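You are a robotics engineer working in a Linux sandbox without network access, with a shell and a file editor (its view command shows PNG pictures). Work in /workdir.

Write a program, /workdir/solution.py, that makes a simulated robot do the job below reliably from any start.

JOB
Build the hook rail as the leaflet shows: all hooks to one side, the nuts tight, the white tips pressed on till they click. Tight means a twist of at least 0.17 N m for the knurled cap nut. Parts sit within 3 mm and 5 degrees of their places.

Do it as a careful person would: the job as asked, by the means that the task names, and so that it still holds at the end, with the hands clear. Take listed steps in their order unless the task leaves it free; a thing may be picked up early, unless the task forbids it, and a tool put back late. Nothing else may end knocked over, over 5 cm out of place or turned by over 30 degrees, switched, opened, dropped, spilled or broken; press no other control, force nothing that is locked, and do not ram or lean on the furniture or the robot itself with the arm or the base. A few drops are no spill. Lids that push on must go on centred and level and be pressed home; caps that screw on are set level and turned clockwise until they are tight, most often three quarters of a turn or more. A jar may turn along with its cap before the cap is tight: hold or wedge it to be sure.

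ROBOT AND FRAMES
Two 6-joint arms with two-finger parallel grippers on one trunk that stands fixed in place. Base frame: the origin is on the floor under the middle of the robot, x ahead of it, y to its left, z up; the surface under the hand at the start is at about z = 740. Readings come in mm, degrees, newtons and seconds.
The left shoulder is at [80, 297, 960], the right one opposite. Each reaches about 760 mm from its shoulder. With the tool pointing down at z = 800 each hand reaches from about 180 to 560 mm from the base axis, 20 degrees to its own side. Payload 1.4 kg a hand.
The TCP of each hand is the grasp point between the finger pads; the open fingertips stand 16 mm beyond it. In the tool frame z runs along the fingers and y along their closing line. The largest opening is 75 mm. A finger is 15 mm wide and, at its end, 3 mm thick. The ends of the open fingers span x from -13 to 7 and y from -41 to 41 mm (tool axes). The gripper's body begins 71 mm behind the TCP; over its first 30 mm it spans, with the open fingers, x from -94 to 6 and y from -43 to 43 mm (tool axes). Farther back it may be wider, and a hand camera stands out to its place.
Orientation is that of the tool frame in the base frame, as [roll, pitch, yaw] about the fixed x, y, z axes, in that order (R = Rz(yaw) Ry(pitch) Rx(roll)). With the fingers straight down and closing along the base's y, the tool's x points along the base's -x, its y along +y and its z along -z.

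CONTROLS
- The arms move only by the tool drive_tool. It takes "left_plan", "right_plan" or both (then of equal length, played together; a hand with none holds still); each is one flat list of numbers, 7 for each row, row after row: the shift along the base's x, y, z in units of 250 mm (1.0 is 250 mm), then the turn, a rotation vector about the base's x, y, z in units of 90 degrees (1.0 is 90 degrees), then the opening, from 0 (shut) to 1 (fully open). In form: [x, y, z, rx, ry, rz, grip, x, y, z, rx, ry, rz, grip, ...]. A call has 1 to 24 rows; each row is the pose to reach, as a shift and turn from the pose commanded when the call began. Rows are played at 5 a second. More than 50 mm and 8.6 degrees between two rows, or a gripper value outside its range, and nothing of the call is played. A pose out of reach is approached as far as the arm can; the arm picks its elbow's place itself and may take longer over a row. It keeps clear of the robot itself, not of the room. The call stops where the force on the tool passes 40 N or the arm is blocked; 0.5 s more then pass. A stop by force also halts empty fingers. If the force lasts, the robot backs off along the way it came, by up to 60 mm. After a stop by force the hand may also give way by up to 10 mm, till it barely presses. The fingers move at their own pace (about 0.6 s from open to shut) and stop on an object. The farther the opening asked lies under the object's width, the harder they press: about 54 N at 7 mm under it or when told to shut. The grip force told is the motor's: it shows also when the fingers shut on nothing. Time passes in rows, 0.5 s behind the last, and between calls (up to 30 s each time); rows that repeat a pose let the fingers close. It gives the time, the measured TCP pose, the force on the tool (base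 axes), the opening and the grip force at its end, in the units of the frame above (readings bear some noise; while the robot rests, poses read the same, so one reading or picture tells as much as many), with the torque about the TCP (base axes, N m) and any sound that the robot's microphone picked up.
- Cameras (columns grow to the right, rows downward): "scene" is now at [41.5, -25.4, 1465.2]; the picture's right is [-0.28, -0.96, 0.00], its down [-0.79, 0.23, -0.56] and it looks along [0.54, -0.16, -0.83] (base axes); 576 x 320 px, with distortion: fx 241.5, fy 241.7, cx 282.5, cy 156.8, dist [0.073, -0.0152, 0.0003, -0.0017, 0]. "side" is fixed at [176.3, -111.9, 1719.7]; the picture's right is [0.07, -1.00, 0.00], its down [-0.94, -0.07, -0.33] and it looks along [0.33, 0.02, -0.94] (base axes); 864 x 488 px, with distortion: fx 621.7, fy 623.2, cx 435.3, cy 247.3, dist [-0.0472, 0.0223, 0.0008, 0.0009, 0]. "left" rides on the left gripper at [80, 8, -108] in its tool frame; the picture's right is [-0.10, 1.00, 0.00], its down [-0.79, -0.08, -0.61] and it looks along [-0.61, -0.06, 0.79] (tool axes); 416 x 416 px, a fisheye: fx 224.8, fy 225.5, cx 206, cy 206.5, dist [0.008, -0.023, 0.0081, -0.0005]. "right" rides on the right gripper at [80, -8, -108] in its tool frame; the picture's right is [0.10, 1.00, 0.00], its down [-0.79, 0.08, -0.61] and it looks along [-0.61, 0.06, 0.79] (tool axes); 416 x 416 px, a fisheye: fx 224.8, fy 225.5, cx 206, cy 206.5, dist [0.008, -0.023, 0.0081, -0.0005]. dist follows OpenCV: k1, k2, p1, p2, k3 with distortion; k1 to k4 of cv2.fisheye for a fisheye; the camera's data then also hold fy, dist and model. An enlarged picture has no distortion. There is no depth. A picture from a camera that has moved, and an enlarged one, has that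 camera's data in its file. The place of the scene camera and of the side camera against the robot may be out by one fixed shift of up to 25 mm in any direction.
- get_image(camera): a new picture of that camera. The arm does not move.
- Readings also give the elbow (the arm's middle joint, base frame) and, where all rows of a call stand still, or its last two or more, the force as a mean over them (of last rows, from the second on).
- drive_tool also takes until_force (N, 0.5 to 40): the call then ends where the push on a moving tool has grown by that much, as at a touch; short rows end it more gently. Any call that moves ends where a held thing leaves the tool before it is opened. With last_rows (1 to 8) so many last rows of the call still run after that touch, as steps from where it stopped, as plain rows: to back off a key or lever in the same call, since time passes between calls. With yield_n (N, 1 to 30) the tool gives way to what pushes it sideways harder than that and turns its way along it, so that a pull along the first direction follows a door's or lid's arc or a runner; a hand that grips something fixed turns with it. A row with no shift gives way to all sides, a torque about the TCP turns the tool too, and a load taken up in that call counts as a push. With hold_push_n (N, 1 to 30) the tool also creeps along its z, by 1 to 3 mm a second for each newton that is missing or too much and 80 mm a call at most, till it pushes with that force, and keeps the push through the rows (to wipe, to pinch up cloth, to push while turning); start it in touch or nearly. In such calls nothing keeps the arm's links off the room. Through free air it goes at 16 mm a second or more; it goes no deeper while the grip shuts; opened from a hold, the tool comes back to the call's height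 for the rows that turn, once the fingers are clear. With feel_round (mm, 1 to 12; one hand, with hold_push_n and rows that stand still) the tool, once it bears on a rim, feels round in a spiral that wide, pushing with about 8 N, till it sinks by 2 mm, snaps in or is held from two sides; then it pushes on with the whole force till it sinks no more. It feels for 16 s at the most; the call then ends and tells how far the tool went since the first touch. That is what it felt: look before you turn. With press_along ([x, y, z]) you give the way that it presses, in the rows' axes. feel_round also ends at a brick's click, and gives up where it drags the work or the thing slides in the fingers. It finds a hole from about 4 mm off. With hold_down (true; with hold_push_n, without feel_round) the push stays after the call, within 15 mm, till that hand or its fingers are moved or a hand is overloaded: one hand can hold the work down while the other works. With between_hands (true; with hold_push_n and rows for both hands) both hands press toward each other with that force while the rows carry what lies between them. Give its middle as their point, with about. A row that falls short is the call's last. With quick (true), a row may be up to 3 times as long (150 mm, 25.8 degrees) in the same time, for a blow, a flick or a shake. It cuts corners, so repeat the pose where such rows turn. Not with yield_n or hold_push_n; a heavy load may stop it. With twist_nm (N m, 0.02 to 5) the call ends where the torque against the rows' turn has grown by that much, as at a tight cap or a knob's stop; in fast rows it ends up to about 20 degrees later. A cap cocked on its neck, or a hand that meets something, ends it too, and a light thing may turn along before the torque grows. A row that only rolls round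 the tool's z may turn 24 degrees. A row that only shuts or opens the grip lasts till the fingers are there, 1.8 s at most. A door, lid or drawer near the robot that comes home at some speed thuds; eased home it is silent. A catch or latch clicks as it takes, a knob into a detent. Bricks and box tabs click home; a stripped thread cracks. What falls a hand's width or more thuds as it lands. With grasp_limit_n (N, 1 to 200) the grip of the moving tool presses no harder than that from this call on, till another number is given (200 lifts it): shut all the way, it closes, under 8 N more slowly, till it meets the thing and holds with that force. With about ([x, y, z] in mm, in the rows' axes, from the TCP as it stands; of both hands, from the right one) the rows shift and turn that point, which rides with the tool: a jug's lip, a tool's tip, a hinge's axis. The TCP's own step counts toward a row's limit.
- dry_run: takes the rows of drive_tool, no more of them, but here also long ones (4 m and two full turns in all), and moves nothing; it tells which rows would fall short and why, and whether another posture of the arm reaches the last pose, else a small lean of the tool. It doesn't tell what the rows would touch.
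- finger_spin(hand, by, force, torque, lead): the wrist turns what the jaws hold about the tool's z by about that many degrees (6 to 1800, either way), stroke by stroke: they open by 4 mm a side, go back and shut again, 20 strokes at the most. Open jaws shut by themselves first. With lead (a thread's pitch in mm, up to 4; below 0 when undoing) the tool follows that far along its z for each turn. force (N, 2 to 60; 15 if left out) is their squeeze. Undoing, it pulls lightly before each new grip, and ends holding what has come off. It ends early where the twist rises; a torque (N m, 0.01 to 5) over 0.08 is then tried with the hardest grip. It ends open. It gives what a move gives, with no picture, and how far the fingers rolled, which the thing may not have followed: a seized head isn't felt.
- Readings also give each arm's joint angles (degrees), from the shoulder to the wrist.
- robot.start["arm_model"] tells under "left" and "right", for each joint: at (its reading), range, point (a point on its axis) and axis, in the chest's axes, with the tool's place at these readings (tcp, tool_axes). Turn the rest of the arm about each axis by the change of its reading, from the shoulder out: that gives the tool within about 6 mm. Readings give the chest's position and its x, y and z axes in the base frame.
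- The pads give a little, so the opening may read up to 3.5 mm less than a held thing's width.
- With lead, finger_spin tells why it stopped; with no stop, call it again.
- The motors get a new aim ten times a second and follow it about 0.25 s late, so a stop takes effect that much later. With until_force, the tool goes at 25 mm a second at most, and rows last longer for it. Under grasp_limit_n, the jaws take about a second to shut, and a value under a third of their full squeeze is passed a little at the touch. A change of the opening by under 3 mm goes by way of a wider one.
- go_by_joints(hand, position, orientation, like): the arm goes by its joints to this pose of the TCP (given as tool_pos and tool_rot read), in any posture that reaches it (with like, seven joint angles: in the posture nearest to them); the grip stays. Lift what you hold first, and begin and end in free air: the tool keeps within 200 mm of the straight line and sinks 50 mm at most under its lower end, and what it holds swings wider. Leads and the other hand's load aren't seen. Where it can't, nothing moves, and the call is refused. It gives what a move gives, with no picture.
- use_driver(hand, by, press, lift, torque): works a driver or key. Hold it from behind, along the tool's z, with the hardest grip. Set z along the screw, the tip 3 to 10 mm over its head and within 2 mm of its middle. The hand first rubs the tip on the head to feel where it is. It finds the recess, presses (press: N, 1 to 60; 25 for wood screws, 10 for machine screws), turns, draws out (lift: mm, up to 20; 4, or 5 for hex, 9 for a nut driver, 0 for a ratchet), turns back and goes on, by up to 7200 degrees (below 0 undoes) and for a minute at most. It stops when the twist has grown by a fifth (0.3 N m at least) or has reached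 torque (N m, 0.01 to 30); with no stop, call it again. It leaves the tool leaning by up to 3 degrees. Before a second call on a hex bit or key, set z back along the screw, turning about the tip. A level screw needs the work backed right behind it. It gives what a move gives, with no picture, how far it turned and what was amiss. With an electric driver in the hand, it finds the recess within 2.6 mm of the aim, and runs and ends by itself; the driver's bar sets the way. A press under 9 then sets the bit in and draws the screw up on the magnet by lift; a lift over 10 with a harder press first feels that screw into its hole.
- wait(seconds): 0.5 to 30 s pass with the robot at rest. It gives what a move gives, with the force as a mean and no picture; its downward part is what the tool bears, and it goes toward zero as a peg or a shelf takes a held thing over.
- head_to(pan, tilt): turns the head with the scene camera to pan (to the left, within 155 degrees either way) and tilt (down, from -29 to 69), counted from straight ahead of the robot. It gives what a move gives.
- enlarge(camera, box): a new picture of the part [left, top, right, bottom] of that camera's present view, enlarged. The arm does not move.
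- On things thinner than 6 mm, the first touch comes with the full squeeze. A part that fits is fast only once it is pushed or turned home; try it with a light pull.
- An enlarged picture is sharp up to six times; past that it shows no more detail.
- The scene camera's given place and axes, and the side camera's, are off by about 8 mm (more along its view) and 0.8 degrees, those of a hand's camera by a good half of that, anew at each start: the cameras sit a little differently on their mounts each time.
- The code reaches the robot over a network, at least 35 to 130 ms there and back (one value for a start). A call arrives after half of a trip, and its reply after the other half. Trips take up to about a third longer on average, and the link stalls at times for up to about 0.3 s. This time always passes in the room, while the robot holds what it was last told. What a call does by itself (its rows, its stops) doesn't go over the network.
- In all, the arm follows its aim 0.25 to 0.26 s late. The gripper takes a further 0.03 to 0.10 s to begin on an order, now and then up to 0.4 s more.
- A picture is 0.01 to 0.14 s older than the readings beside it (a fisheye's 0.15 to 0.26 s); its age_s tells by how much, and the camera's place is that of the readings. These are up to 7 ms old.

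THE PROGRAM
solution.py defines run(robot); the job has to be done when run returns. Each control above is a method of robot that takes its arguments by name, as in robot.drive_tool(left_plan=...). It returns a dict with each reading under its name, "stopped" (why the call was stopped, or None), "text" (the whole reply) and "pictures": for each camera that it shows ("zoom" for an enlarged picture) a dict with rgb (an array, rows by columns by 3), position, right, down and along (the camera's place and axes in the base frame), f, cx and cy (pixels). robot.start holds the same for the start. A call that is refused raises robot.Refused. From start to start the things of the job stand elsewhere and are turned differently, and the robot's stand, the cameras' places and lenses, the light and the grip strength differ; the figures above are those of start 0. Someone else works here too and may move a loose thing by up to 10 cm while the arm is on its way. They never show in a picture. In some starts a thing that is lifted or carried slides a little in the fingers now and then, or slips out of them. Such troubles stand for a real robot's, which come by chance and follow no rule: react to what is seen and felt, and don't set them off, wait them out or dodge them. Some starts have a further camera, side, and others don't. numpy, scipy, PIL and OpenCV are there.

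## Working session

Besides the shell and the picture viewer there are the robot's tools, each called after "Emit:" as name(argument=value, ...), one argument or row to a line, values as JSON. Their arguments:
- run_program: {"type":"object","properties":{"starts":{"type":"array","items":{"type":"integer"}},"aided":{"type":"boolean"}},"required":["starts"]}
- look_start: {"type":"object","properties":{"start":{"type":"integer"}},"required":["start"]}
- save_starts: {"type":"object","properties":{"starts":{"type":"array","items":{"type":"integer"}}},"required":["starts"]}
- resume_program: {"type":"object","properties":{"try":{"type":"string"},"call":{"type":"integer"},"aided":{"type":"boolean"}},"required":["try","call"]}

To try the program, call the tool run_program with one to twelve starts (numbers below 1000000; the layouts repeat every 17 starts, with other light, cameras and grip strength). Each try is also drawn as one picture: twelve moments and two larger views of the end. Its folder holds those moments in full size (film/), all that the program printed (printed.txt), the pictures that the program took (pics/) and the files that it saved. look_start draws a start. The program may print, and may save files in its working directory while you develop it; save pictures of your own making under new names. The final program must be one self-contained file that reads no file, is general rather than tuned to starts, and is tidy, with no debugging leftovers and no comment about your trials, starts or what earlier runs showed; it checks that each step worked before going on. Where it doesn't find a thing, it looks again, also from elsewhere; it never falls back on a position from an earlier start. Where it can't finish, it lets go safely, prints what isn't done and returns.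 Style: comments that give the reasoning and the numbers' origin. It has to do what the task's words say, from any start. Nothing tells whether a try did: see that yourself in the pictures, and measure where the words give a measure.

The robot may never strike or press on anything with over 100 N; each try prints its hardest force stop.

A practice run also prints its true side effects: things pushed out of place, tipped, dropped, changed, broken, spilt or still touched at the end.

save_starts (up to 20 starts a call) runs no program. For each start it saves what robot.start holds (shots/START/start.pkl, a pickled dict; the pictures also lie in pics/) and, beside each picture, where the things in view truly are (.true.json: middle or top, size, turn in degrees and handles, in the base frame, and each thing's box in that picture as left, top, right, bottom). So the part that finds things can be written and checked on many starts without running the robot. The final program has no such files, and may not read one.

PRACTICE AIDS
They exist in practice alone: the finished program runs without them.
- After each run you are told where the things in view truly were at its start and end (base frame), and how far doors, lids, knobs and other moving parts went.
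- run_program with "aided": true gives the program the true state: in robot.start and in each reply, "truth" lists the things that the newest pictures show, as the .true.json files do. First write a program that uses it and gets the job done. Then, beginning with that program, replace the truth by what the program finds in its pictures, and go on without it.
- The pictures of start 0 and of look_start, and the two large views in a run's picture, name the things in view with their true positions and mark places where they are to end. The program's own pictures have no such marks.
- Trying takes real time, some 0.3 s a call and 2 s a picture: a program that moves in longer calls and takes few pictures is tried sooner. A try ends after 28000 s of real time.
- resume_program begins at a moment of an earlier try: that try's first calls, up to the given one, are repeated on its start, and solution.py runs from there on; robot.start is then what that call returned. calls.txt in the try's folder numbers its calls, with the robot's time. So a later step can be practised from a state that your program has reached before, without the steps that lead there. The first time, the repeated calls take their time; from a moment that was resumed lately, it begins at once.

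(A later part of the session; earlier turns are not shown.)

View /workdir/runs/002_start0/pics/001_zoom.png

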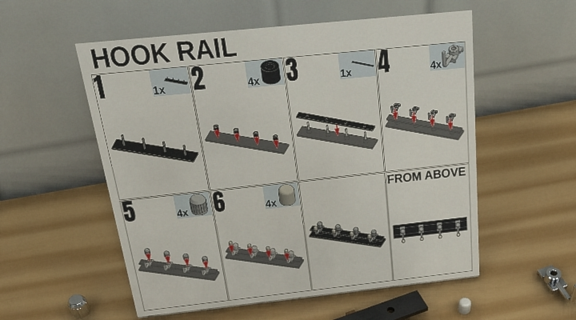

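View /workdir/runs/002_start0/pics/006_zoom.png

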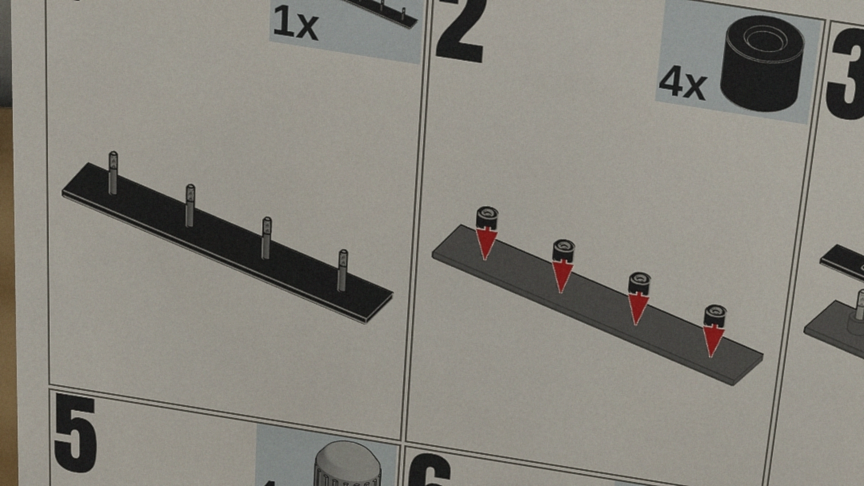

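View /workdir/runs/002_start0/pics/007_zoom.png

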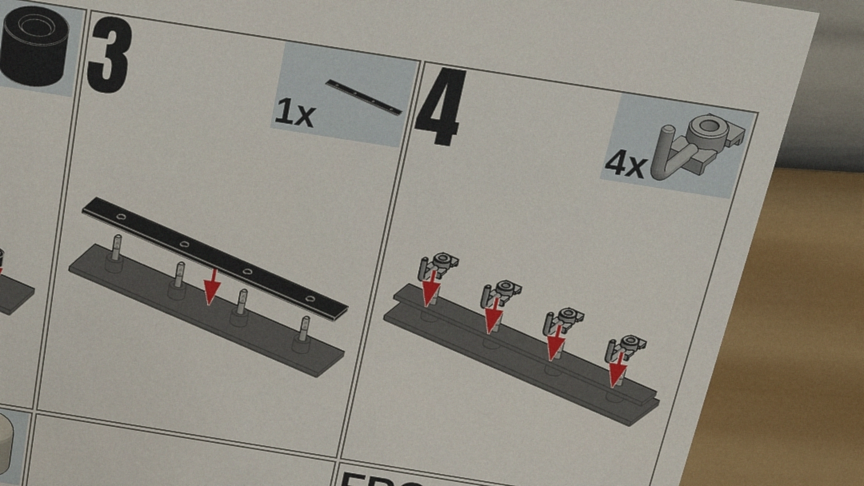

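View /workdir/runs/002_start0/pics/008_zoom.png

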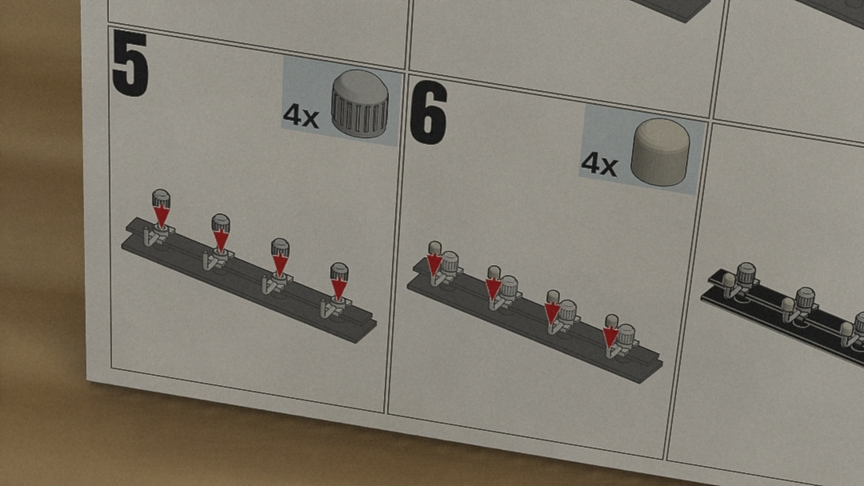

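View /workdir/runs/002_start0/pics/009_zoom.png

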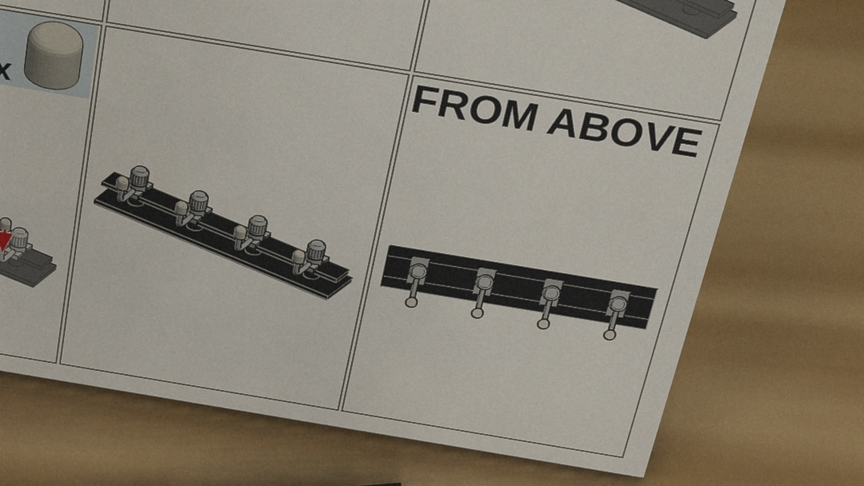

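View /workdir/runs/002_start0/pics/010_zoom.png

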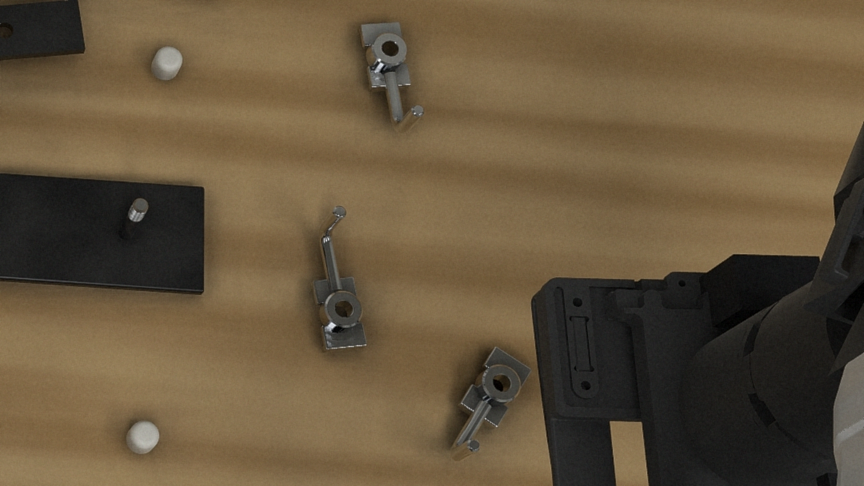

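View /workdir/runs/002_start0/pics/011_zoom.png

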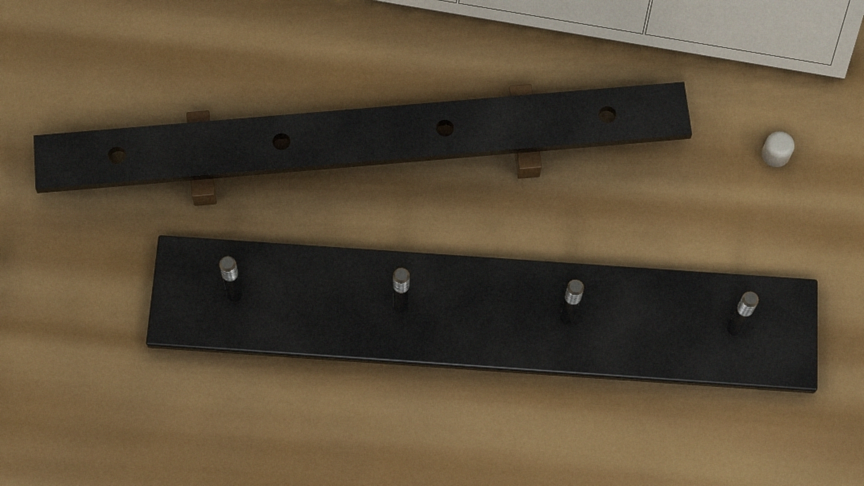

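View /workdir/runs/002_start0/pics/012_zoom.png

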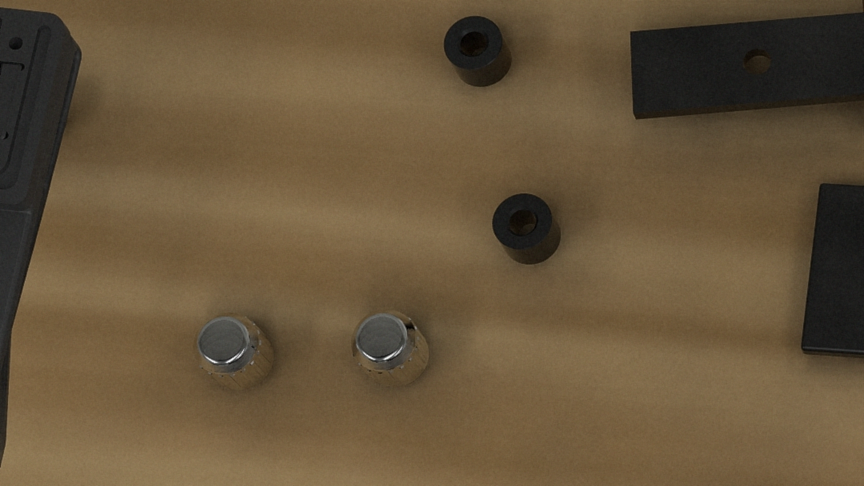

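View /workdir/runs/002_start0/pics/013_zoom.png

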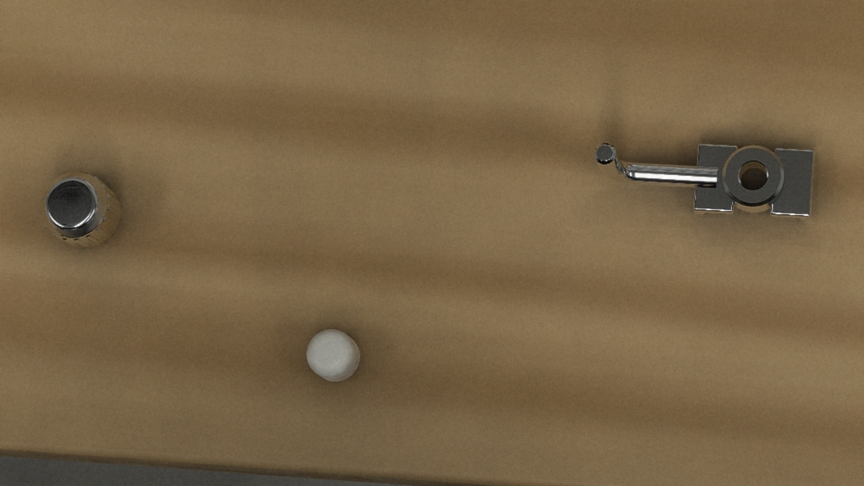

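View /workdir/runs/002_start0/film.png

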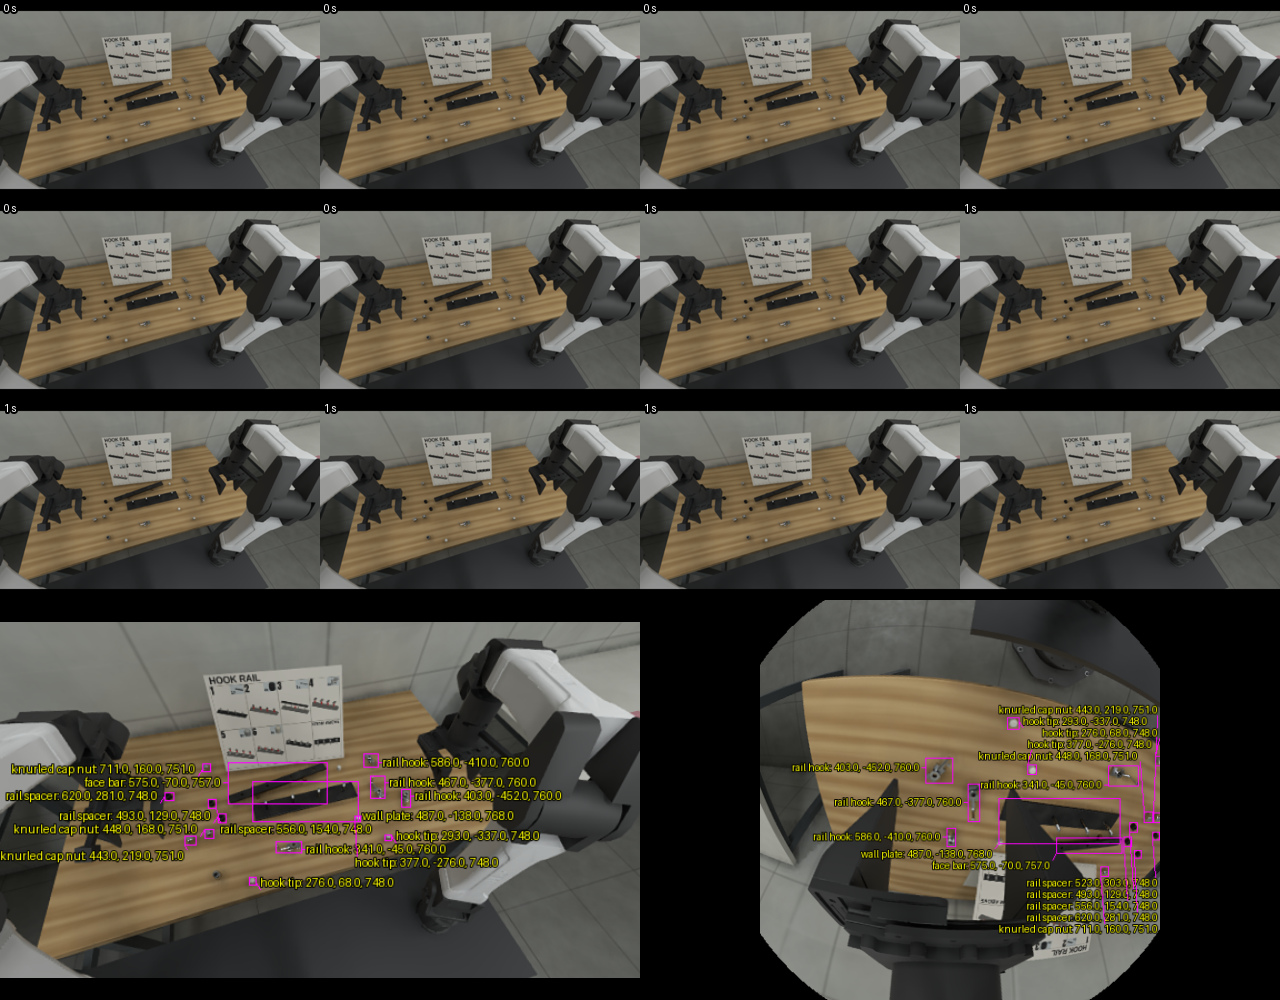

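```bash
cd /workdir; cat > lay.py <<'EOF'
import pickle,json,glob,numpy as np
from PIL import Image
for s in range(17):
    d=pickle.load(open(f'shots/{s}/start.pkl','rb'))
    th={}
    for f in glob.glob(f'shots/{s}/pics/*.true.json'):
        for t in json.load(open(f))['things']:
            th[(t['name'],tuple(t['centre']))]=t
    print(s,list(d['pictures']),d['head pan, tilt'],d['left_tool_pos'],d['right_tool_pos'],d['chest position'],len(th))
    for n in ['wall plate','face bar','rail spacer','rail hook','knurled cap nut','hook tip']:
        print('   ',n,[(*map(int,t['centre']),int(t['yaw'])) for k,t in th.items() if k[0]==n], set(tuple(t['size']) for k,t in th.items() if k[0]==n))
    print('   other',[t for k,t in th.items() if k[0] not in ['wall plate','face bar','rail spacer','rail hook','knurled cap nut','hook tip']])
ims=[Image.open(f'shots/{s}/pics/000_scene.png') for s in range(17)]
for j in range(2):
    W=Image.new('RGB',(576*3,320*3))
    for i,im in enumerate(ims[j*9:j*9+9]): W.paste(im,(576*(i%3),320*(i//3)))
    W.save(f'pics/scenes{j}.png')
EOF
python3 lay.py
```

```text
0 ['scene', 'right', 'left', 'side'] [-16.2, 55.8] [354.5, 247.4, 955.8] [283.0, -427.1, 1003.2] [0.1, -0.0, 959.8] 16
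    wall plate [(487, -138, 768, -90)] {(340.0, 60.0, 56.0)}
    face bar [(575, -70, 757, -81)] {(340.0, 30.0, 6.0)}
    rail spacer [(523, 303, 748, -119), (493, 129, 748, 161), (556, 154, 748, 39), (620, 281, 748, 179)] {(20.0, 20.0, 16.0)}
    rail hook [(403, -452, 760, -122), (586, -410, 760, -82), (341, -45, 760, -179), (467, -377, 760, 100)] {(22.0, 70.0, 40.0)}
    knurled cap nut [(711, 160, 751, 44), (448, 168, 751, 7), (443, 219, 751, 146)] {(22.0, 22.0, 22.0)}
    hook tip [(293, -337, 748, 42), (377, -276, 748, -166), (276, 68, 748, -169)] {(15.0, 15.0, 16.0)}
   other []
1 ['scene', 'right', 'left', 'side'] [-23.6, 61.9] [317.9, 102.6, 956.1] [292.4, -160.6, 1008.8] [-0.1, 0.1, 960.0] 16
    wall plate [(407, -201, 768, -89)] {(340.0, 60.0, 56.0)}
    face bar [(483, -127, 757, -89)] {(340.0, 30.0, 6.0)}
    rail spacer [(433, 20, 748, -17), (548, -53, 748, -172), (303, 52, 748, -90), (470, 80, 748, 111)] {(20.0, 20.0, 16.0)}
    rail hook [(242, -442, 760, 63), (492, -555, 760, -179), (408, -443, 760, 168), (239, -350, 760, -34)] {(22.0, 70.0, 40.0)}
    knurled cap nut [(241, -71, 751, 38), (600, 71, 751, -148), (380, 220, 751, 11)] {(22.0, 22.0, 22.0)}
    hook tip [(295, -113, 748, -74), (190, -32, 748, -166), (221, -525, 748, -110)] {(15.0, 15.0, 16.0)}
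   other []
2 ['scene', 'right', 'left', 'side'] [-1.5, 61.1] [351.8, 179.4, 955.7] [338.9, -510.1, 955.5] [-0.3, 0.0, 960.1] 16
    wall plate [(489, -133, 768, -85)] {(340.0, 60.0, 56.0)}
    face bar [(580, -100, 757, -90)] {(340.0, 30.0, 6.0)}
    rail spacer [(453, 232, 748, -14), (415, 129, 748, -157), (435, 181, 748, -90), (634, 271, 748, 0)] {(20.0, 20.0, 16.0)}
    rail hook [(308, -235, 760, 92), (604, -423, 760, -107), (482, -371, 760, -39), (344, -447, 760, -62)] {(22.0, 70.0, 40.0)}
    knurled cap nut [(670, 86, 751, -3), (390, -19, 751, 114), (364, -179, 751, 126)] {(22.0, 22.0, 22.0)}
    hook tip [(416, -113, 748, -19), (281, -275, 748, 13), (383, -75, 748, 69)] {(15.0, 15.0, 16.0)}
   other []
3 ['scene', 'right', 'left', 'side'] [-17.1, 62.1] [309.4, 125.4, 956.0] [267.5, -450.9, 1012.6] [0.1, 0.2, 960.2] 16
    wall plate [(430, -150, 768, -90)] {(340.0, 60.0, 56.0)}
    face bar [(521, -100, 757, -89)] {(340.0, 30.0, 6.0)}
    rail spacer [(334, -41, 748, -64), (376, 167, 748, -37), (339, 122, 748, 76), (589, 28, 748, 107)] {(20.0, 20.0, 16.0)}
    rail hook [(279, -348, 760, 92), (594, -368, 760, 31), (374, -564, 760, 117), (557, -483, 760, -108)] {(22.0, 70.0, 40.0)}
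    knurled cap nut [(301, 61, 751, -91), (548, 133, 751, 55), (653, 90, 751, -38)] {(22.0, 22.0, 22.0)}
    hook tip [(298, 118, 748, -134), (230, -2, 748, 136), (331, -103, 748, 135)] {(15.0, 15.0, 16.0)}
   other []
4 ['scene', 'right', 'left', 'side'] [-37.4, 63.2] [295.3, 403.0, 975.2] [324.4, -226.2, 994.9] [-0.1, 0.1, 960.1] 16
    wall plate [(448, -292, 768, -90)] {(340.0, 60.0, 56.0)}
    face bar [(530, -145, 757, -94)] {(340.0, 30.0, 6.0)}
    rail spacer [(254, -267, 748, 160), (344, -136, 748, 138), (393, -44, 748, -138), (350, -30, 748, 106)] {(20.0, 20.0, 16.0)}
    rail hook [(602, -367, 760, -179), (331, -268, 760, -139), (354, -541, 760, 20), (334, -333, 760, 90)] {(22.0, 70.0, 40.0)}
    knurled cap nut [(496, 86, 751, 95), (454, 28, 751, 10), (522, 135, 751, 103)] {(22.0, 22.0, 22.0)}
    hook tip [(601, -51, 748, -91), (375, -203, 748, 30), (405, 87, 748, 27)] {(15.0, 15.0, 16.0)}
   other []
5 ['scene', 'right', 'left', 'side'] [-18.6, 62.2] [320.7, 93.3, 956.0] [255.5, -463.7, 1021.3] [-0.3, -0.1, 960.0] 16
    wall plate [(468, -179, 768, -91)] {(340.0, 60.0, 56.0)}
    face bar [(577, -179, 757, -98)] {(340.0, 30.0, 6.0)}
    rail spacer [(393, -75, 748, 10), (355, 79, 748, -61), (287, 39, 748, -44), (468, 73, 748, 94)] {(20.0, 20.0, 16.0)}
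    rail hook [(684, -532, 760, 35), (423, -537, 760, 84), (350, -251, 760, 101), (471, -461, 760, 92)] {(22.0, 70.0, 40.0)}
    knurled cap nut [(291, 174, 751, -41), (346, -13, 751, 38), (302, -87, 751, 150)] {(22.0, 22.0, 22.0)}
    hook tip [(571, 49, 748, -149), (378, -398, 748, 31), (633, 111, 748, 141)] {(15.0, 15.0, 16.0)}
   other []
6 ['scene', 'right', 'left', 'side'] [-27.9, 63.6] [270.5, 45.2, 955.7] [357.7, -266.8, 955.9] [0.1, -0.1, 960.0] 16
    wall plate [(378, -151, 768, -86)] {(340.0, 60.0, 56.0)}
    face bar [(479, -123, 757, -89)] {(340.0, 30.0, 6.0)}
    rail spacer [(343, 198, 748, -132), (236, -114, 748, 135), (459, 133, 748, -31), (548, -124, 748, -79)] {(20.0, 20.0, 16.0)}
    rail hook [(435, -437, 760, -25), (266, -366, 760, -94), (541, -300, 760, -19), (265, -496, 760, 70)] {(22.0, 70.0, 40.0)}
    knurled cap nut [(240, -64, 751, -73), (284, -183, 751, -150), (344, 75, 751, -67)] {(22.0, 22.0, 22.0)}
    hook tip [(257, -408, 748, 27), (219, 9, 748, 129), (403, 102, 748, 90)] {(15.0, 15.0, 16.0)}
   other []
7 ['scene', 'right', 'left', 'side'] [-29.1, 60.3] [300.2, 145.2, 1001.5] [268.3, -453.5, 954.1] [-0.1, 0.0, 960.0] 16
    wall plate [(439, -187, 768, -91)] {(340.0, 60.0, 56.0)}
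    face bar [(552, -133, 757, -98)] {(340.0, 30.0, 6.0)}
    rail spacer [(285, 80, 748, -88), (410, 49, 748, 75), (324, -95, 748, 61), (453, 137, 748, 60)] {(20.0, 20.0, 16.0)}
    rail hook [(316, -360, 760, -102), (602, -395, 760, -178), (538, -461, 760, 177), (428, -456, 760, 26)] {(22.0, 70.0, 40.0)}
    knurled cap nut [(503, 139, 751, 61), (417, 194, 751, -112), (337, -174, 751, 161)] {(22.0, 22.0, 22.0)}
    hook tip [(376, 201, 748, -30), (282, -179, 748, -48), (310, -265, 748, 158)] {(15.0, 15.0, 16.0)}
   other []
8 ['scene', 'right', 'left', 'side'] [-14.0, 63.2] [355.4, 227.2, 955.4] [315.4, -109.6, 986.0] [0.1, 0.1, 960.1] 16
    wall plate [(431, -71, 768, -86)] {(340.0, 60.0, 56.0)}
    face bar [(544, -72, 757, -91)] {(340.0, 30.0, 6.0)}
    rail spacer [(227, 171, 748, -32), (479, 195, 748, -173), (585, 149, 748, -16), (606, 88, 748, 61)] {(20.0, 20.0, 16.0)}
    rail hook [(369, -444, 760, -74), (432, -314, 760, 101), (317, -211, 760, 114), (573, -360, 760, 77)] {(22.0, 70.0, 40.0)}
    knurled cap nut [(565, 308, 751, 154), (497, 315, 751, -175), (286, -129, 751, 156)] {(22.0, 22.0, 22.0)}
    hook tip [(275, 132, 748, 88), (374, 196, 748, -175), (373, -361, 748, -90)] {(15.0, 15.0, 16.0)}
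   other []
9 ['scene', 'right', 'left', 'side'] [-3.5, 51.9] [358.0, 165.9, 955.7] [335.1, -513.5, 955.6] [-0.1, 0.0, 960.0] 16
    wall plate [(494, -154, 768, -89)] {(340.0, 60.0, 56.0)}
    face bar [(571, -105, 757, -88)] {(340.0, 30.0, 6.0)}
    rail spacer [(293, 35, 748, -97), (573, 152, 748, 113), (299, -83, 748, 121), (419, 8, 748, 178)] {(20.0, 20.0, 16.0)}
    rail hook [(513, -502, 760, -101), (498, -374, 760, 70), (331, -321, 760, 56), (389, -497, 760, 4)] {(22.0, 70.0, 40.0)}
    knurled cap nut [(324, -187, 751, -59), (501, 99, 751, 32), (406, 98, 751, 14)] {(22.0, 22.0, 22.0)}
    hook tip [(351, -259, 748, -166), (382, -22, 748, -129), (393, -158, 748, 34)] {(15.0, 15.0, 16.0)}
   other []
10 ['scene', 'right', 'left', 'side'] [-35.1, 68.4] [354.4, 176.9, 955.8] [305.6, -134.9, 955.9] [-0.0, 0.1, 959.9] 16
    wall plate [(387, -180, 768, -92)] {(340.0, 60.0, 56.0)}
    face bar [(475, -157, 757, -92)] {(340.0, 30.0, 6.0)}
    rail spacer [(299, -156, 748, -25), (451, 57, 748, 91), (261, -77, 748, -14), (361, 175, 748, -159)] {(20.0, 20.0, 16.0)}
    rail hook [(305, -296, 760, 18), (400, -445, 760, -155), (474, -405, 760, 30), (289, -514, 760, -7)] {(22.0, 70.0, 40.0)}
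    knurled cap nut [(520, 220, 751, 173), (258, 46, 751, 4), (256, -3, 751, 135)] {(22.0, 22.0, 22.0)}
    hook tip [(175, -245, 748, 93), (314, -104, 748, 53), (330, 121, 748, -171)] {(15.0, 15.0, 16.0)}
   other []
11 ['scene', 'right', 'left', 'side'] [-16.7, 59.3] [322.7, 87.4, 955.9] [238.9, -485.2, 1018.6] [0.0, 0.0, 960.1] 16
    wall plate [(478, -206, 768, -85)] {(340.0, 60.0, 56.0)}
    face bar [(596, -344, 757, -86)] {(340.0, 30.0, 6.0)}
    rail spacer [(502, 39, 748, 81), (335, 18, 748, 99), (598, -78, 748, -176), (591, -8, 748, 179)] {(20.0, 20.0, 16.0)}
    rail hook [(337, -361, 760, -131), (415, -573, 760, -147), (683, -593, 760, -154), (346, -449, 760, 89)] {(22.0, 70.0, 40.0)}
    knurled cap nut [(347, -215, 751, 135), (333, -72, 751, -157), (363, 137, 751, 88)] {(22.0, 22.0, 22.0)}
    hook tip [(402, -116, 748, -57), (284, -212, 748, 96), (501, -425, 748, 177)] {(15.0, 15.0, 16.0)}
   other []
12 ['scene', 'right', 'left', 'side'] [-13.7, 64.9] [266.9, 454.9, 955.5] [318.7, -533.5, 955.2] [-0.0, 0.0, 960.1] 16
    wall plate [(477, -232, 768, -88)] {(340.0, 60.0, 56.0)}
    face bar [(580, -183, 757, -91)] {(340.0, 30.0, 6.0)}
    rail spacer [(570, 116, 748, -16), (553, 193, 748, 47), (528, 96, 748, 37), (468, -16, 748, 162)] {(20.0, 20.0, 16.0)}
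    rail hook [(369, -228, 760, -163), (302, -335, 760, -40), (380, -452, 760, -59), (609, -447, 760, 78)] {(22.0, 70.0, 40.0)}
    knurled cap nut [(492, 41, 751, 79), (287, 8, 751, -147), (465, 179, 751, -151)] {(22.0, 22.0, 22.0)}
    hook tip [(299, 93, 748, 127), (384, -316, 748, 12), (372, -108, 748, 91)] {(15.0, 15.0, 16.0)}
   other []
13 ['scene', 'right', 'left', 'side'] [-10.5, 62.7] [317.2, 235.2, 956.6] [283.6, -425.5, 955.0] [0.2, 0.0, 960.1] 16
    wall plate [(398, -111, 768, -80)] {(340.0, 60.0, 56.0)}
    face bar [(506, -15, 757, -89)] {(340.0, 30.0, 6.0)}
    rail spacer [(319, 108, 748, 165), (608, -38, 748, -86), (572, 162, 748, -169), (288, 168, 748, 152)] {(20.0, 20.0, 16.0)}
    rail hook [(292, -358, 760, -164), (391, -334, 760, 97), (600, -440, 760, 85), (514, -353, 760, 90)] {(22.0, 70.0, 40.0)}
    knurled cap nut [(239, -37, 751, -106), (381, 194, 751, -12), (367, 250, 751, -19)] {(22.0, 22.0, 22.0)}
    hook tip [(275, 257, 748, -68), (324, 224, 748, -143), (608, -190, 748, -180)] {(15.0, 15.0, 16.0)}
   other []
14 ['scene', 'right', 'left', 'side'] [-14.9, 61.0] [291.1, 165.0, 985.4] [315.1, -109.4, 956.2] [-0.0, 0.1, 960.0] 16
    wall plate [(463, -57, 768, -102)] {(340.0, 60.0, 56.0)}
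    face bar [(571, -100, 757, -91)] {(340.0, 30.0, 6.0)}
    rail spacer [(628, -33, 748, 17), (453, 155, 748, 111), (282, -15, 748, -28), (495, 227, 748, -118)] {(20.0, 20.0, 16.0)}
    rail hook [(685, -364, 760, 8), (450, -442, 760, 129), (500, -287, 760, -138), (521, -535, 760, 120)] {(22.0, 70.0, 40.0)}
    knurled cap nut [(541, 153, 751, -153), (395, 144, 751, 90), (617, 221, 751, -63)] {(22.0, 22.0, 22.0)}
    hook tip [(412, -295, 748, 36), (328, -157, 748, 130), (310, -254, 748, -49)] {(15.0, 15.0, 16.0)}
   other []
15 ['scene', 'right', 'left', 'side'] [-7.4, 59.2] [269.2, 53.0, 956.5] [320.8, -229.2, 979.7] [-0.1, 0.0, 960.1] 16
    wall plate [(462, -224, 768, 93)] {(340.0, 60.0, 56.0)}
    face bar [(588, -201, 757, -77)] {(340.0, 30.0, 6.0)}
    rail spacer [(331, -1, 748, 153), (554, 22, 748, 1), (442, 180, 748, -110), (284, 218, 748, -82)] {(20.0, 20.0, 16.0)}
    rail hook [(479, -461, 760, -170), (586, -436, 760, -114), (305, -427, 760, -103), (559, -528, 760, -147)] {(22.0, 70.0, 40.0)}
    knurled cap nut [(399, -16, 751, 33), (499, -9, 751, -72), (339, -65, 751, -175)] {(22.0, 22.0, 22.0)}
    hook tip [(371, -118, 748, -30), (373, 126, 748, 165), (434, -530, 748, -44)] {(15.0, 15.0, 16.0)}
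   other []
16 ['scene', 'right', 'left', 'side'] [-12.0, 59.8] [312.1, 116.1, 956.2] [259.5, -466.1, 1014.3] [-0.2, 0.0, 960.0] 16
    wall plate [(522, -158, 768, -88)] {(340.0, 60.0, 56.0)}
    face bar [(607, -175, 757, -85)] {(340.0, 30.0, 6.0)}
    rail spacer [(477, 238, 748, 174), (341, 176, 748, -160), (714, 210, 748, -114), (598, 28, 748, -152)] {(20.0, 20.0, 16.0)}
    rail hook [(352, -236, 760, 130), (490, -430, 760, 111), (425, -212, 760, 172), (675, -583, 760, 11)] {(22.0, 70.0, 40.0)}
    knurled cap nut [(351, 38, 751, -102), (410, 52, 751, 91), (530, 210, 751, 89)] {(22.0, 22.0, 22.0)}
    hook tip [(556, 144, 748, -169), (553, -355, 748, -25), (359, -168, 748, -110)] {(15.0, 15.0, 16.0)}
   other []
```

View /workdir/pics/scenes0.png

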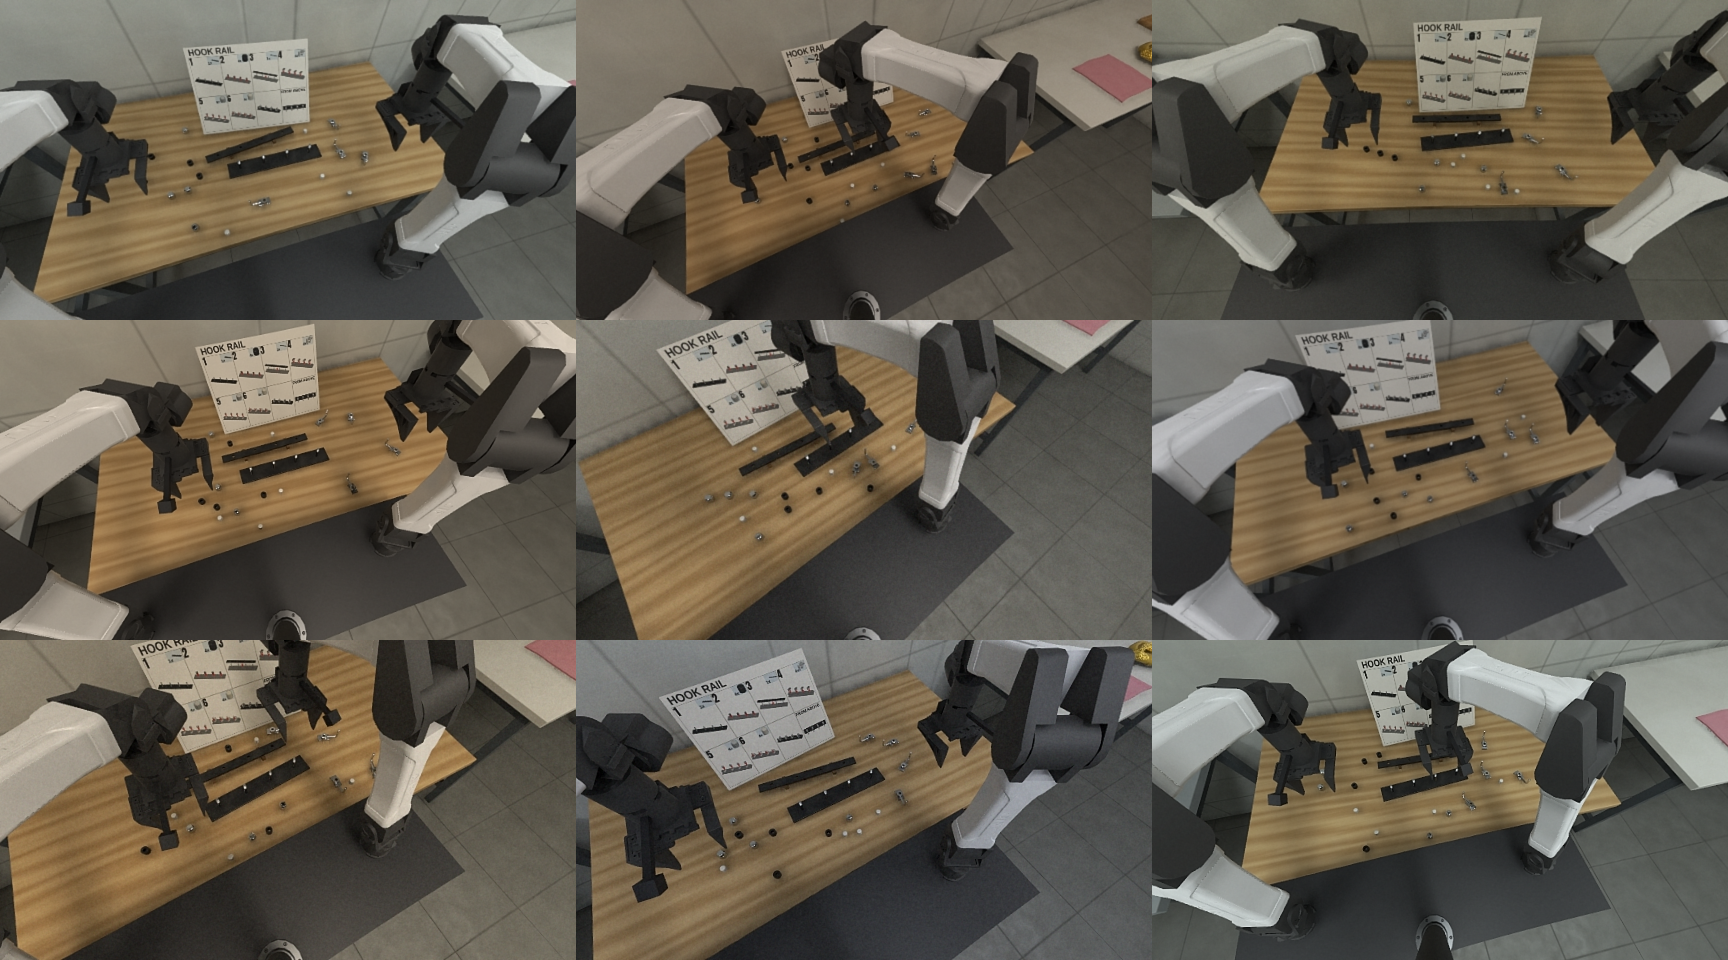

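View /workdir/pics/scenes1.png

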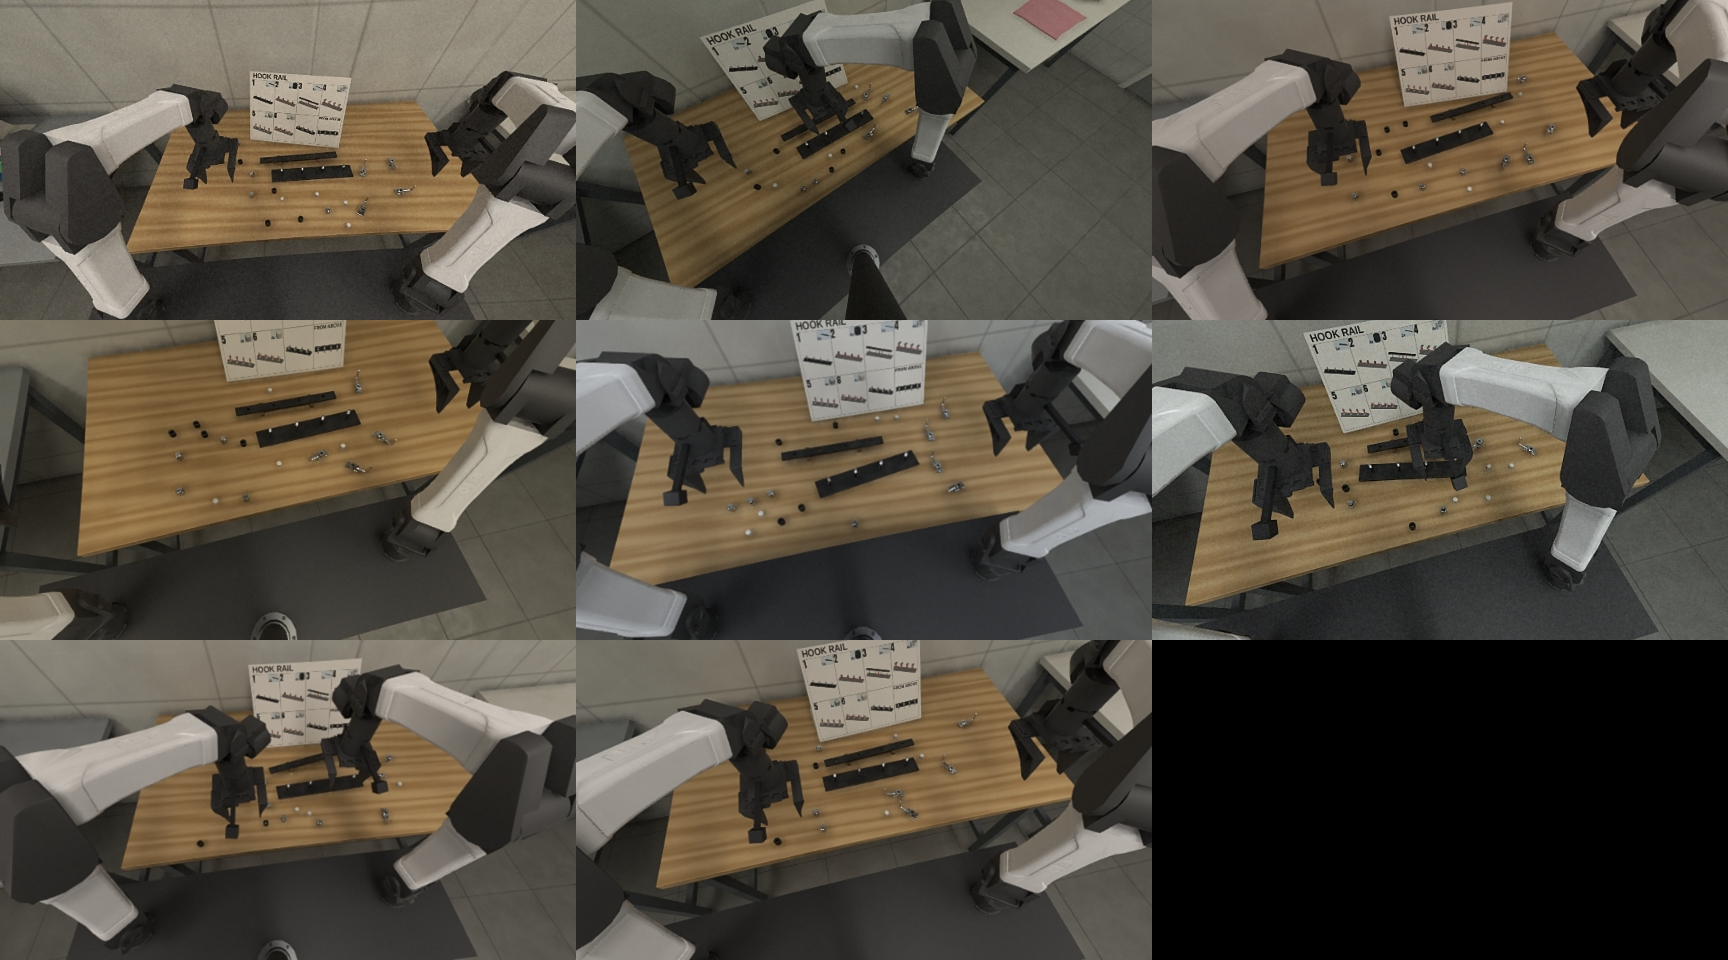

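```bash
cd /workdir; cat > kin0.py <<'EOF'
import pickle,numpy as np
from scipy.spatial.transform import Rotation as Rot
np.set_printoptions(precision=2,suppress=True,linewidth=160)
for s in (0,1,5,12):
  d=pickle.load(open(f'shots/{s}/start.pkl','rb'))
  for h in ('left','right'):
    m=d['arm_model'][h]
    at=np.array(m['at']);P=np.array(m['point']);A=np.array(m['axis'])
    # bring to q=[0,0,0,90,90,90,0]
    q=np.array([0,0,0,90,90,90,0.])
    R=np.eye(3);t=np.zeros(3);pts=[];axs=[]
    for i in range(7):
        if i==2: continue
        a=A[i]/np.linalg.norm(A[i])
        pts.append(R@P[i]+t);axs.append(R@a)
        r=Rot.from_rotvec(a*np.radians(q[i]-at[i])).as_matrix()
        t=R@(P[i]-r@P[i])+t;R=R@r
    print(s,h,np.array(pts).ravel(),R@m['tcp']+t)
    if s==0: print(np.array(axs),R@np.array(m['tool_axes']).T)
  for c,p in d['pictures'].items(): print(c,p['rgb'].shape,p['f'],p['cx'],p['cy'],p['dist'],p['position'])
EOF
python3 kin0.py
```

```text
0 left [ 60.   300.   -40.9   79.96 299.92   0.    79.97 299.97 264.01 324.99 299.98 324.02 364.51 300.02 250.03 324.93 299.95 214.72] [280.98 300.02  83.67]
[[ 0.  0. -1.]
 [ 0.  1.  0.]
 [ 0.  1.  0.]
 [ 0.  1. -0.]
 [ 1. -0. -0.]
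 [ 0. -0.  1.]] [[-1.  0. -0.]
 [ 0.  1.  0.]
 [ 0.  0. -1.]]
0 right [  60.   -300.    -40.9    80.   -299.96   -0.     80.04 -299.96  264.    324.99 -299.92  324.    364.54 -300.    249.96  325.   -299.94  214.7 ] [ 280.97 -299.98   83.71]
[[ 0.  0.  1.]
 [-0.  1.  0.]
 [-0.  1. -0.]
 [-0.  1.  0.]
 [-1. -0. -0.]
 [ 0. -0. -1.]] [[-1.  0.  0.]
 [ 0.  1. -0.]
 [-0. -0. -1.]]
scene (320, 576, 3) 241.5 282.5 156.8 [ 0.07 -0.02  0.   -0.    0.  ] [  41.5  -25.4 1465.2]
right (416, 416, 3) 224.8 206.0 206.5 [ 0.01 -0.02  0.01 -0.  ] [ 202.8 -433.5 1110.4]
left (416, 416, 3) 224.8 206.0 206.5 [ 0.01 -0.02  0.01 -0.  ] [ 273.9  254.5 1063.2]
side (488, 864, 3) 621.7 435.3 247.3 [-0.05  0.02  0.    0.    0.  ] [ 176.3 -111.9 1719.7]
1 left [ 60.   300.   -40.9   80.03 300.01   0.    80.06 299.95 263.96 325.02 300.05 323.98 364.51 300.01 250.03 324.98 300.02 214.68] [280.99 300.01  83.74]
1 right [  60.   -300.    -40.9    80.04 -299.96   -0.     79.99 -299.96  263.95  324.95 -299.98  323.99  364.52 -300.03  250.02  325.01 -300.06  214.69] [ 280.93 -300.     83.71]
scene (320, 576, 3) 197.0 282.5 156.8 [ 0.07 -0.02  0.   -0.    0.  ] [  28.5  -32.5 1456.1]
right (416, 416, 3) 224.8 206.0 206.5 [ 0.01 -0.02  0.01 -0.  ] [ 213.2 -169.6 1115.8]
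left (416, 416, 3) 224.8 206.0 206.5 [ 0.01 -0.02  0.01 -0.  ] [ 238.   112.3 1063.5]
side (488, 864, 3) 588.6 435.3 247.3 [-0.05  0.02  0.    0.    0.  ] [  224.9 -1015.3  1067.3]
5 left [ 60.   300.   -40.9   80.02 299.99   0.    79.98 299.96 263.96 324.98 299.98 324.03 364.51 299.99 250.02 325.02 300.   214.73] [280.99 300.03  83.77]
5 right [  60.   -300.    -40.9    80.02 -299.96    0.     79.95 -300.    264.04  324.98 -300.05  323.95  364.56 -300.02  250.04  325.02 -299.96  214.65] [ 281.03 -300.01   83.64]
scene (320, 576, 3) 228.0 282.5 156.8 [ 0.07 -0.02  0.   -0.    0.  ] [  30.3  -25.7 1455.6]
right (416, 416, 3) 224.8 206.0 206.5 [ 0.01 -0.02  0.01 -0.  ] [ 175.8 -469.1 1128.1]
left (416, 416, 3) 224.8 206.0 206.5 [ 0.01 -0.02  0.01 -0.  ] [ 240.2  102.3 1063.3]
side (488, 864, 3) 604.6 435.3 247.3 [-0.05  0.02  0.    0.    0.  ] [ 625.5  512.9 1479.8]
12 left [ 60.   300.   -40.9   80.01 299.93   0.    80.03 300.01 264.04 325.03 299.91 323.97 364.56 300.   250.01 325.02 300.   214.67] [281.01 300.    83.67]
12 right [  60.   -300.    -40.9    79.98 -299.93    0.     80.02 -299.98  263.98  325.03 -299.98  324.04  364.5  -299.99  249.98  325.01 -299.93  214.73] [ 280.98 -299.94   83.74]
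scene (320, 576, 3) 258.6 282.5 156.8 [ 0.07 -0.02  0.   -0.    0.  ] [  27.7  -18.  1452. ]
right (416, 416, 3) 224.8 206.0 206.5 [ 0.01 -0.02  0.01 -0.  ] [ 238.6 -540.2 1062.5]
left (416, 416, 3) 224.8 206.0 206.5 [ 0.01 -0.02  0.01 -0.  ] [ 187.8  461.1 1063.2]
side (488, 864, 3) 597.9 435.3 247.3 [-0.05  0.02  0.    0.    0.  ] [ 112.4  446.2 1688.1]
```

```bash
cd /workdir; cat > solution.py <<'EOF'
import numpy as np, time, pickle
from scipy.spatial.transform import Rotation as Rot
np.set_printoptions(precision=2,suppress=True,linewidth=160)
def rpy(a): return Rot.from_euler('xyz',a,degrees=True).as_matrix()
DOWN=np.diag([-1.,1,-1])
def Rz(a): return Rot.from_euler('z',a,degrees=True).as_matrix()
def Ry(a): return Rot.from_euler('y',a,degrees=True).as_matrix()
class Arm:
    def __init__(s,robot,h):
        s.r=robot;s.h=h;st=robot.start
        s.p=np.array(st[h+'_tool_pos']);s.R=rpy(st[h+'_tool_rot']);s.g=1.
    def go(s,p,R=None,g=None,step=40,**kw):
        p=np.array(p,float);R=s.R if R is None else R;g=s.g if g is None else g
        rv=Rot.from_matrix(R@s.R.T).as_rotvec(degrees=True);d=p-s.p
        n=int(max(1,np.ceil(np.linalg.norm(d)/step),np.ceil(np.linalg.norm(rv)/8)))
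        rows=[]
        for i in range(1,n+1): rows+=list(d*i/n/250)+list(rv*i/n/90)+[g]
        t=time.time()
        r=s.r.drive_tool(**{s.h+'_plan':[float(x) for x in rows]},**kw)
        s.p,s.R,s.g=p,R,g
        mp=np.array(r[s.h+'_tool_pos']);mR=rpy(r[s.h+'_tool_rot'])
        print('go',p,'err',mp-p,Rot.from_matrix(mR@R.T).as_rotvec(degrees=True),'F',r[s.h+'_wrist_force'],r[s.h+'_moment'],'q',r[s.h+'_joint angles'],r['stopped'],list(r['pictures']),'t',r['time_s'],round(time.time()-t,2))
        return r
def run(robot):
    A=Arm(robot,'right')
    r=A.go([400,-180,900],DOWN); print(r['text']); print(r.keys())
    t=time.time();r=robot.get_image(camera='right');print(r['text'],time.time()-t)
    r=A.go([487,-180,830],DOWN)
    r=robot.get_image(camera='right')
    t=time.time();r=robot.enlarge(camera='right',box=[136,136,276,276]);print(r['text'],time.time()-t,{k:(v if k!='rgb' else v.shape) for k,v in r['pictures']['zoom'].items()})
    t=time.time();r=robot.enlarge(camera='right',box=[50,50,360,360]);print(r['text'],time.time()-t,{k:(v if k!='rgb' else v.shape) for k,v in r['pictures']['zoom'].items()})
    t=time.time();r=robot.enlarge(camera='right',box=[0,150,100,250]);print(r['text'],time.time()-t,{k:(v if k!='rgb' else v.shape) for k,v in r['pictures']['zoom'].items()})
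    t=time.time();r=robot.enlarge(camera='scene',box=[250,90,340,180]);print(time.time()-t)
    for d in ([1,0,0],[1,0,0],[1,0,0],[1,0,0],[-1,0,0],[-1,0,0],[-1,0,0],[-1,0,0],[-1,0,0],[0,1,0],[0,1,0],[0,1,0],[0,1,0],[0,-1,0],[0,-1,0],[0,-1,0],[0,-1,0],[0,-1,0],[0,0,1],[0,0,1],[0,0,1],[0,0,1],[0,0,2],[0,0,2],[0,0,2],[0,0,-2],[0,0,-2],[0,0,-2],[0,0,-2]):
        A.go(A.p+d)
    r=robot.wait(seconds=2);print(r['text'])
    A.go(A.p,g=0.3);A.go(A.p,g=0.3)
    r=robot.enlarge(camera='right',box=[136,136,276,276])
    A.go(A.p,g=0.0);A.go(A.p,g=0.0)
    r=robot.enlarge(camera='right',box=[136,136,276,276])
    A.go([380,-230,820],Rz(60)@DOWN,g=0.6)
    r=robot.enlarge(camera='scene',box=[260,90,400,220])
    r=robot.get_image(camera='right')
    A.go([350,-230,830],Rz(90)@Ry(-50)@DOWN,g=0.6)
    r=robot.enlarge(camera='scene',box=[260,90,400,220])
    print(robot.dry_run(right_plan=[1.5,0,0,0,0,0,1])['text'])
EOF
```

```text
(no output)
```

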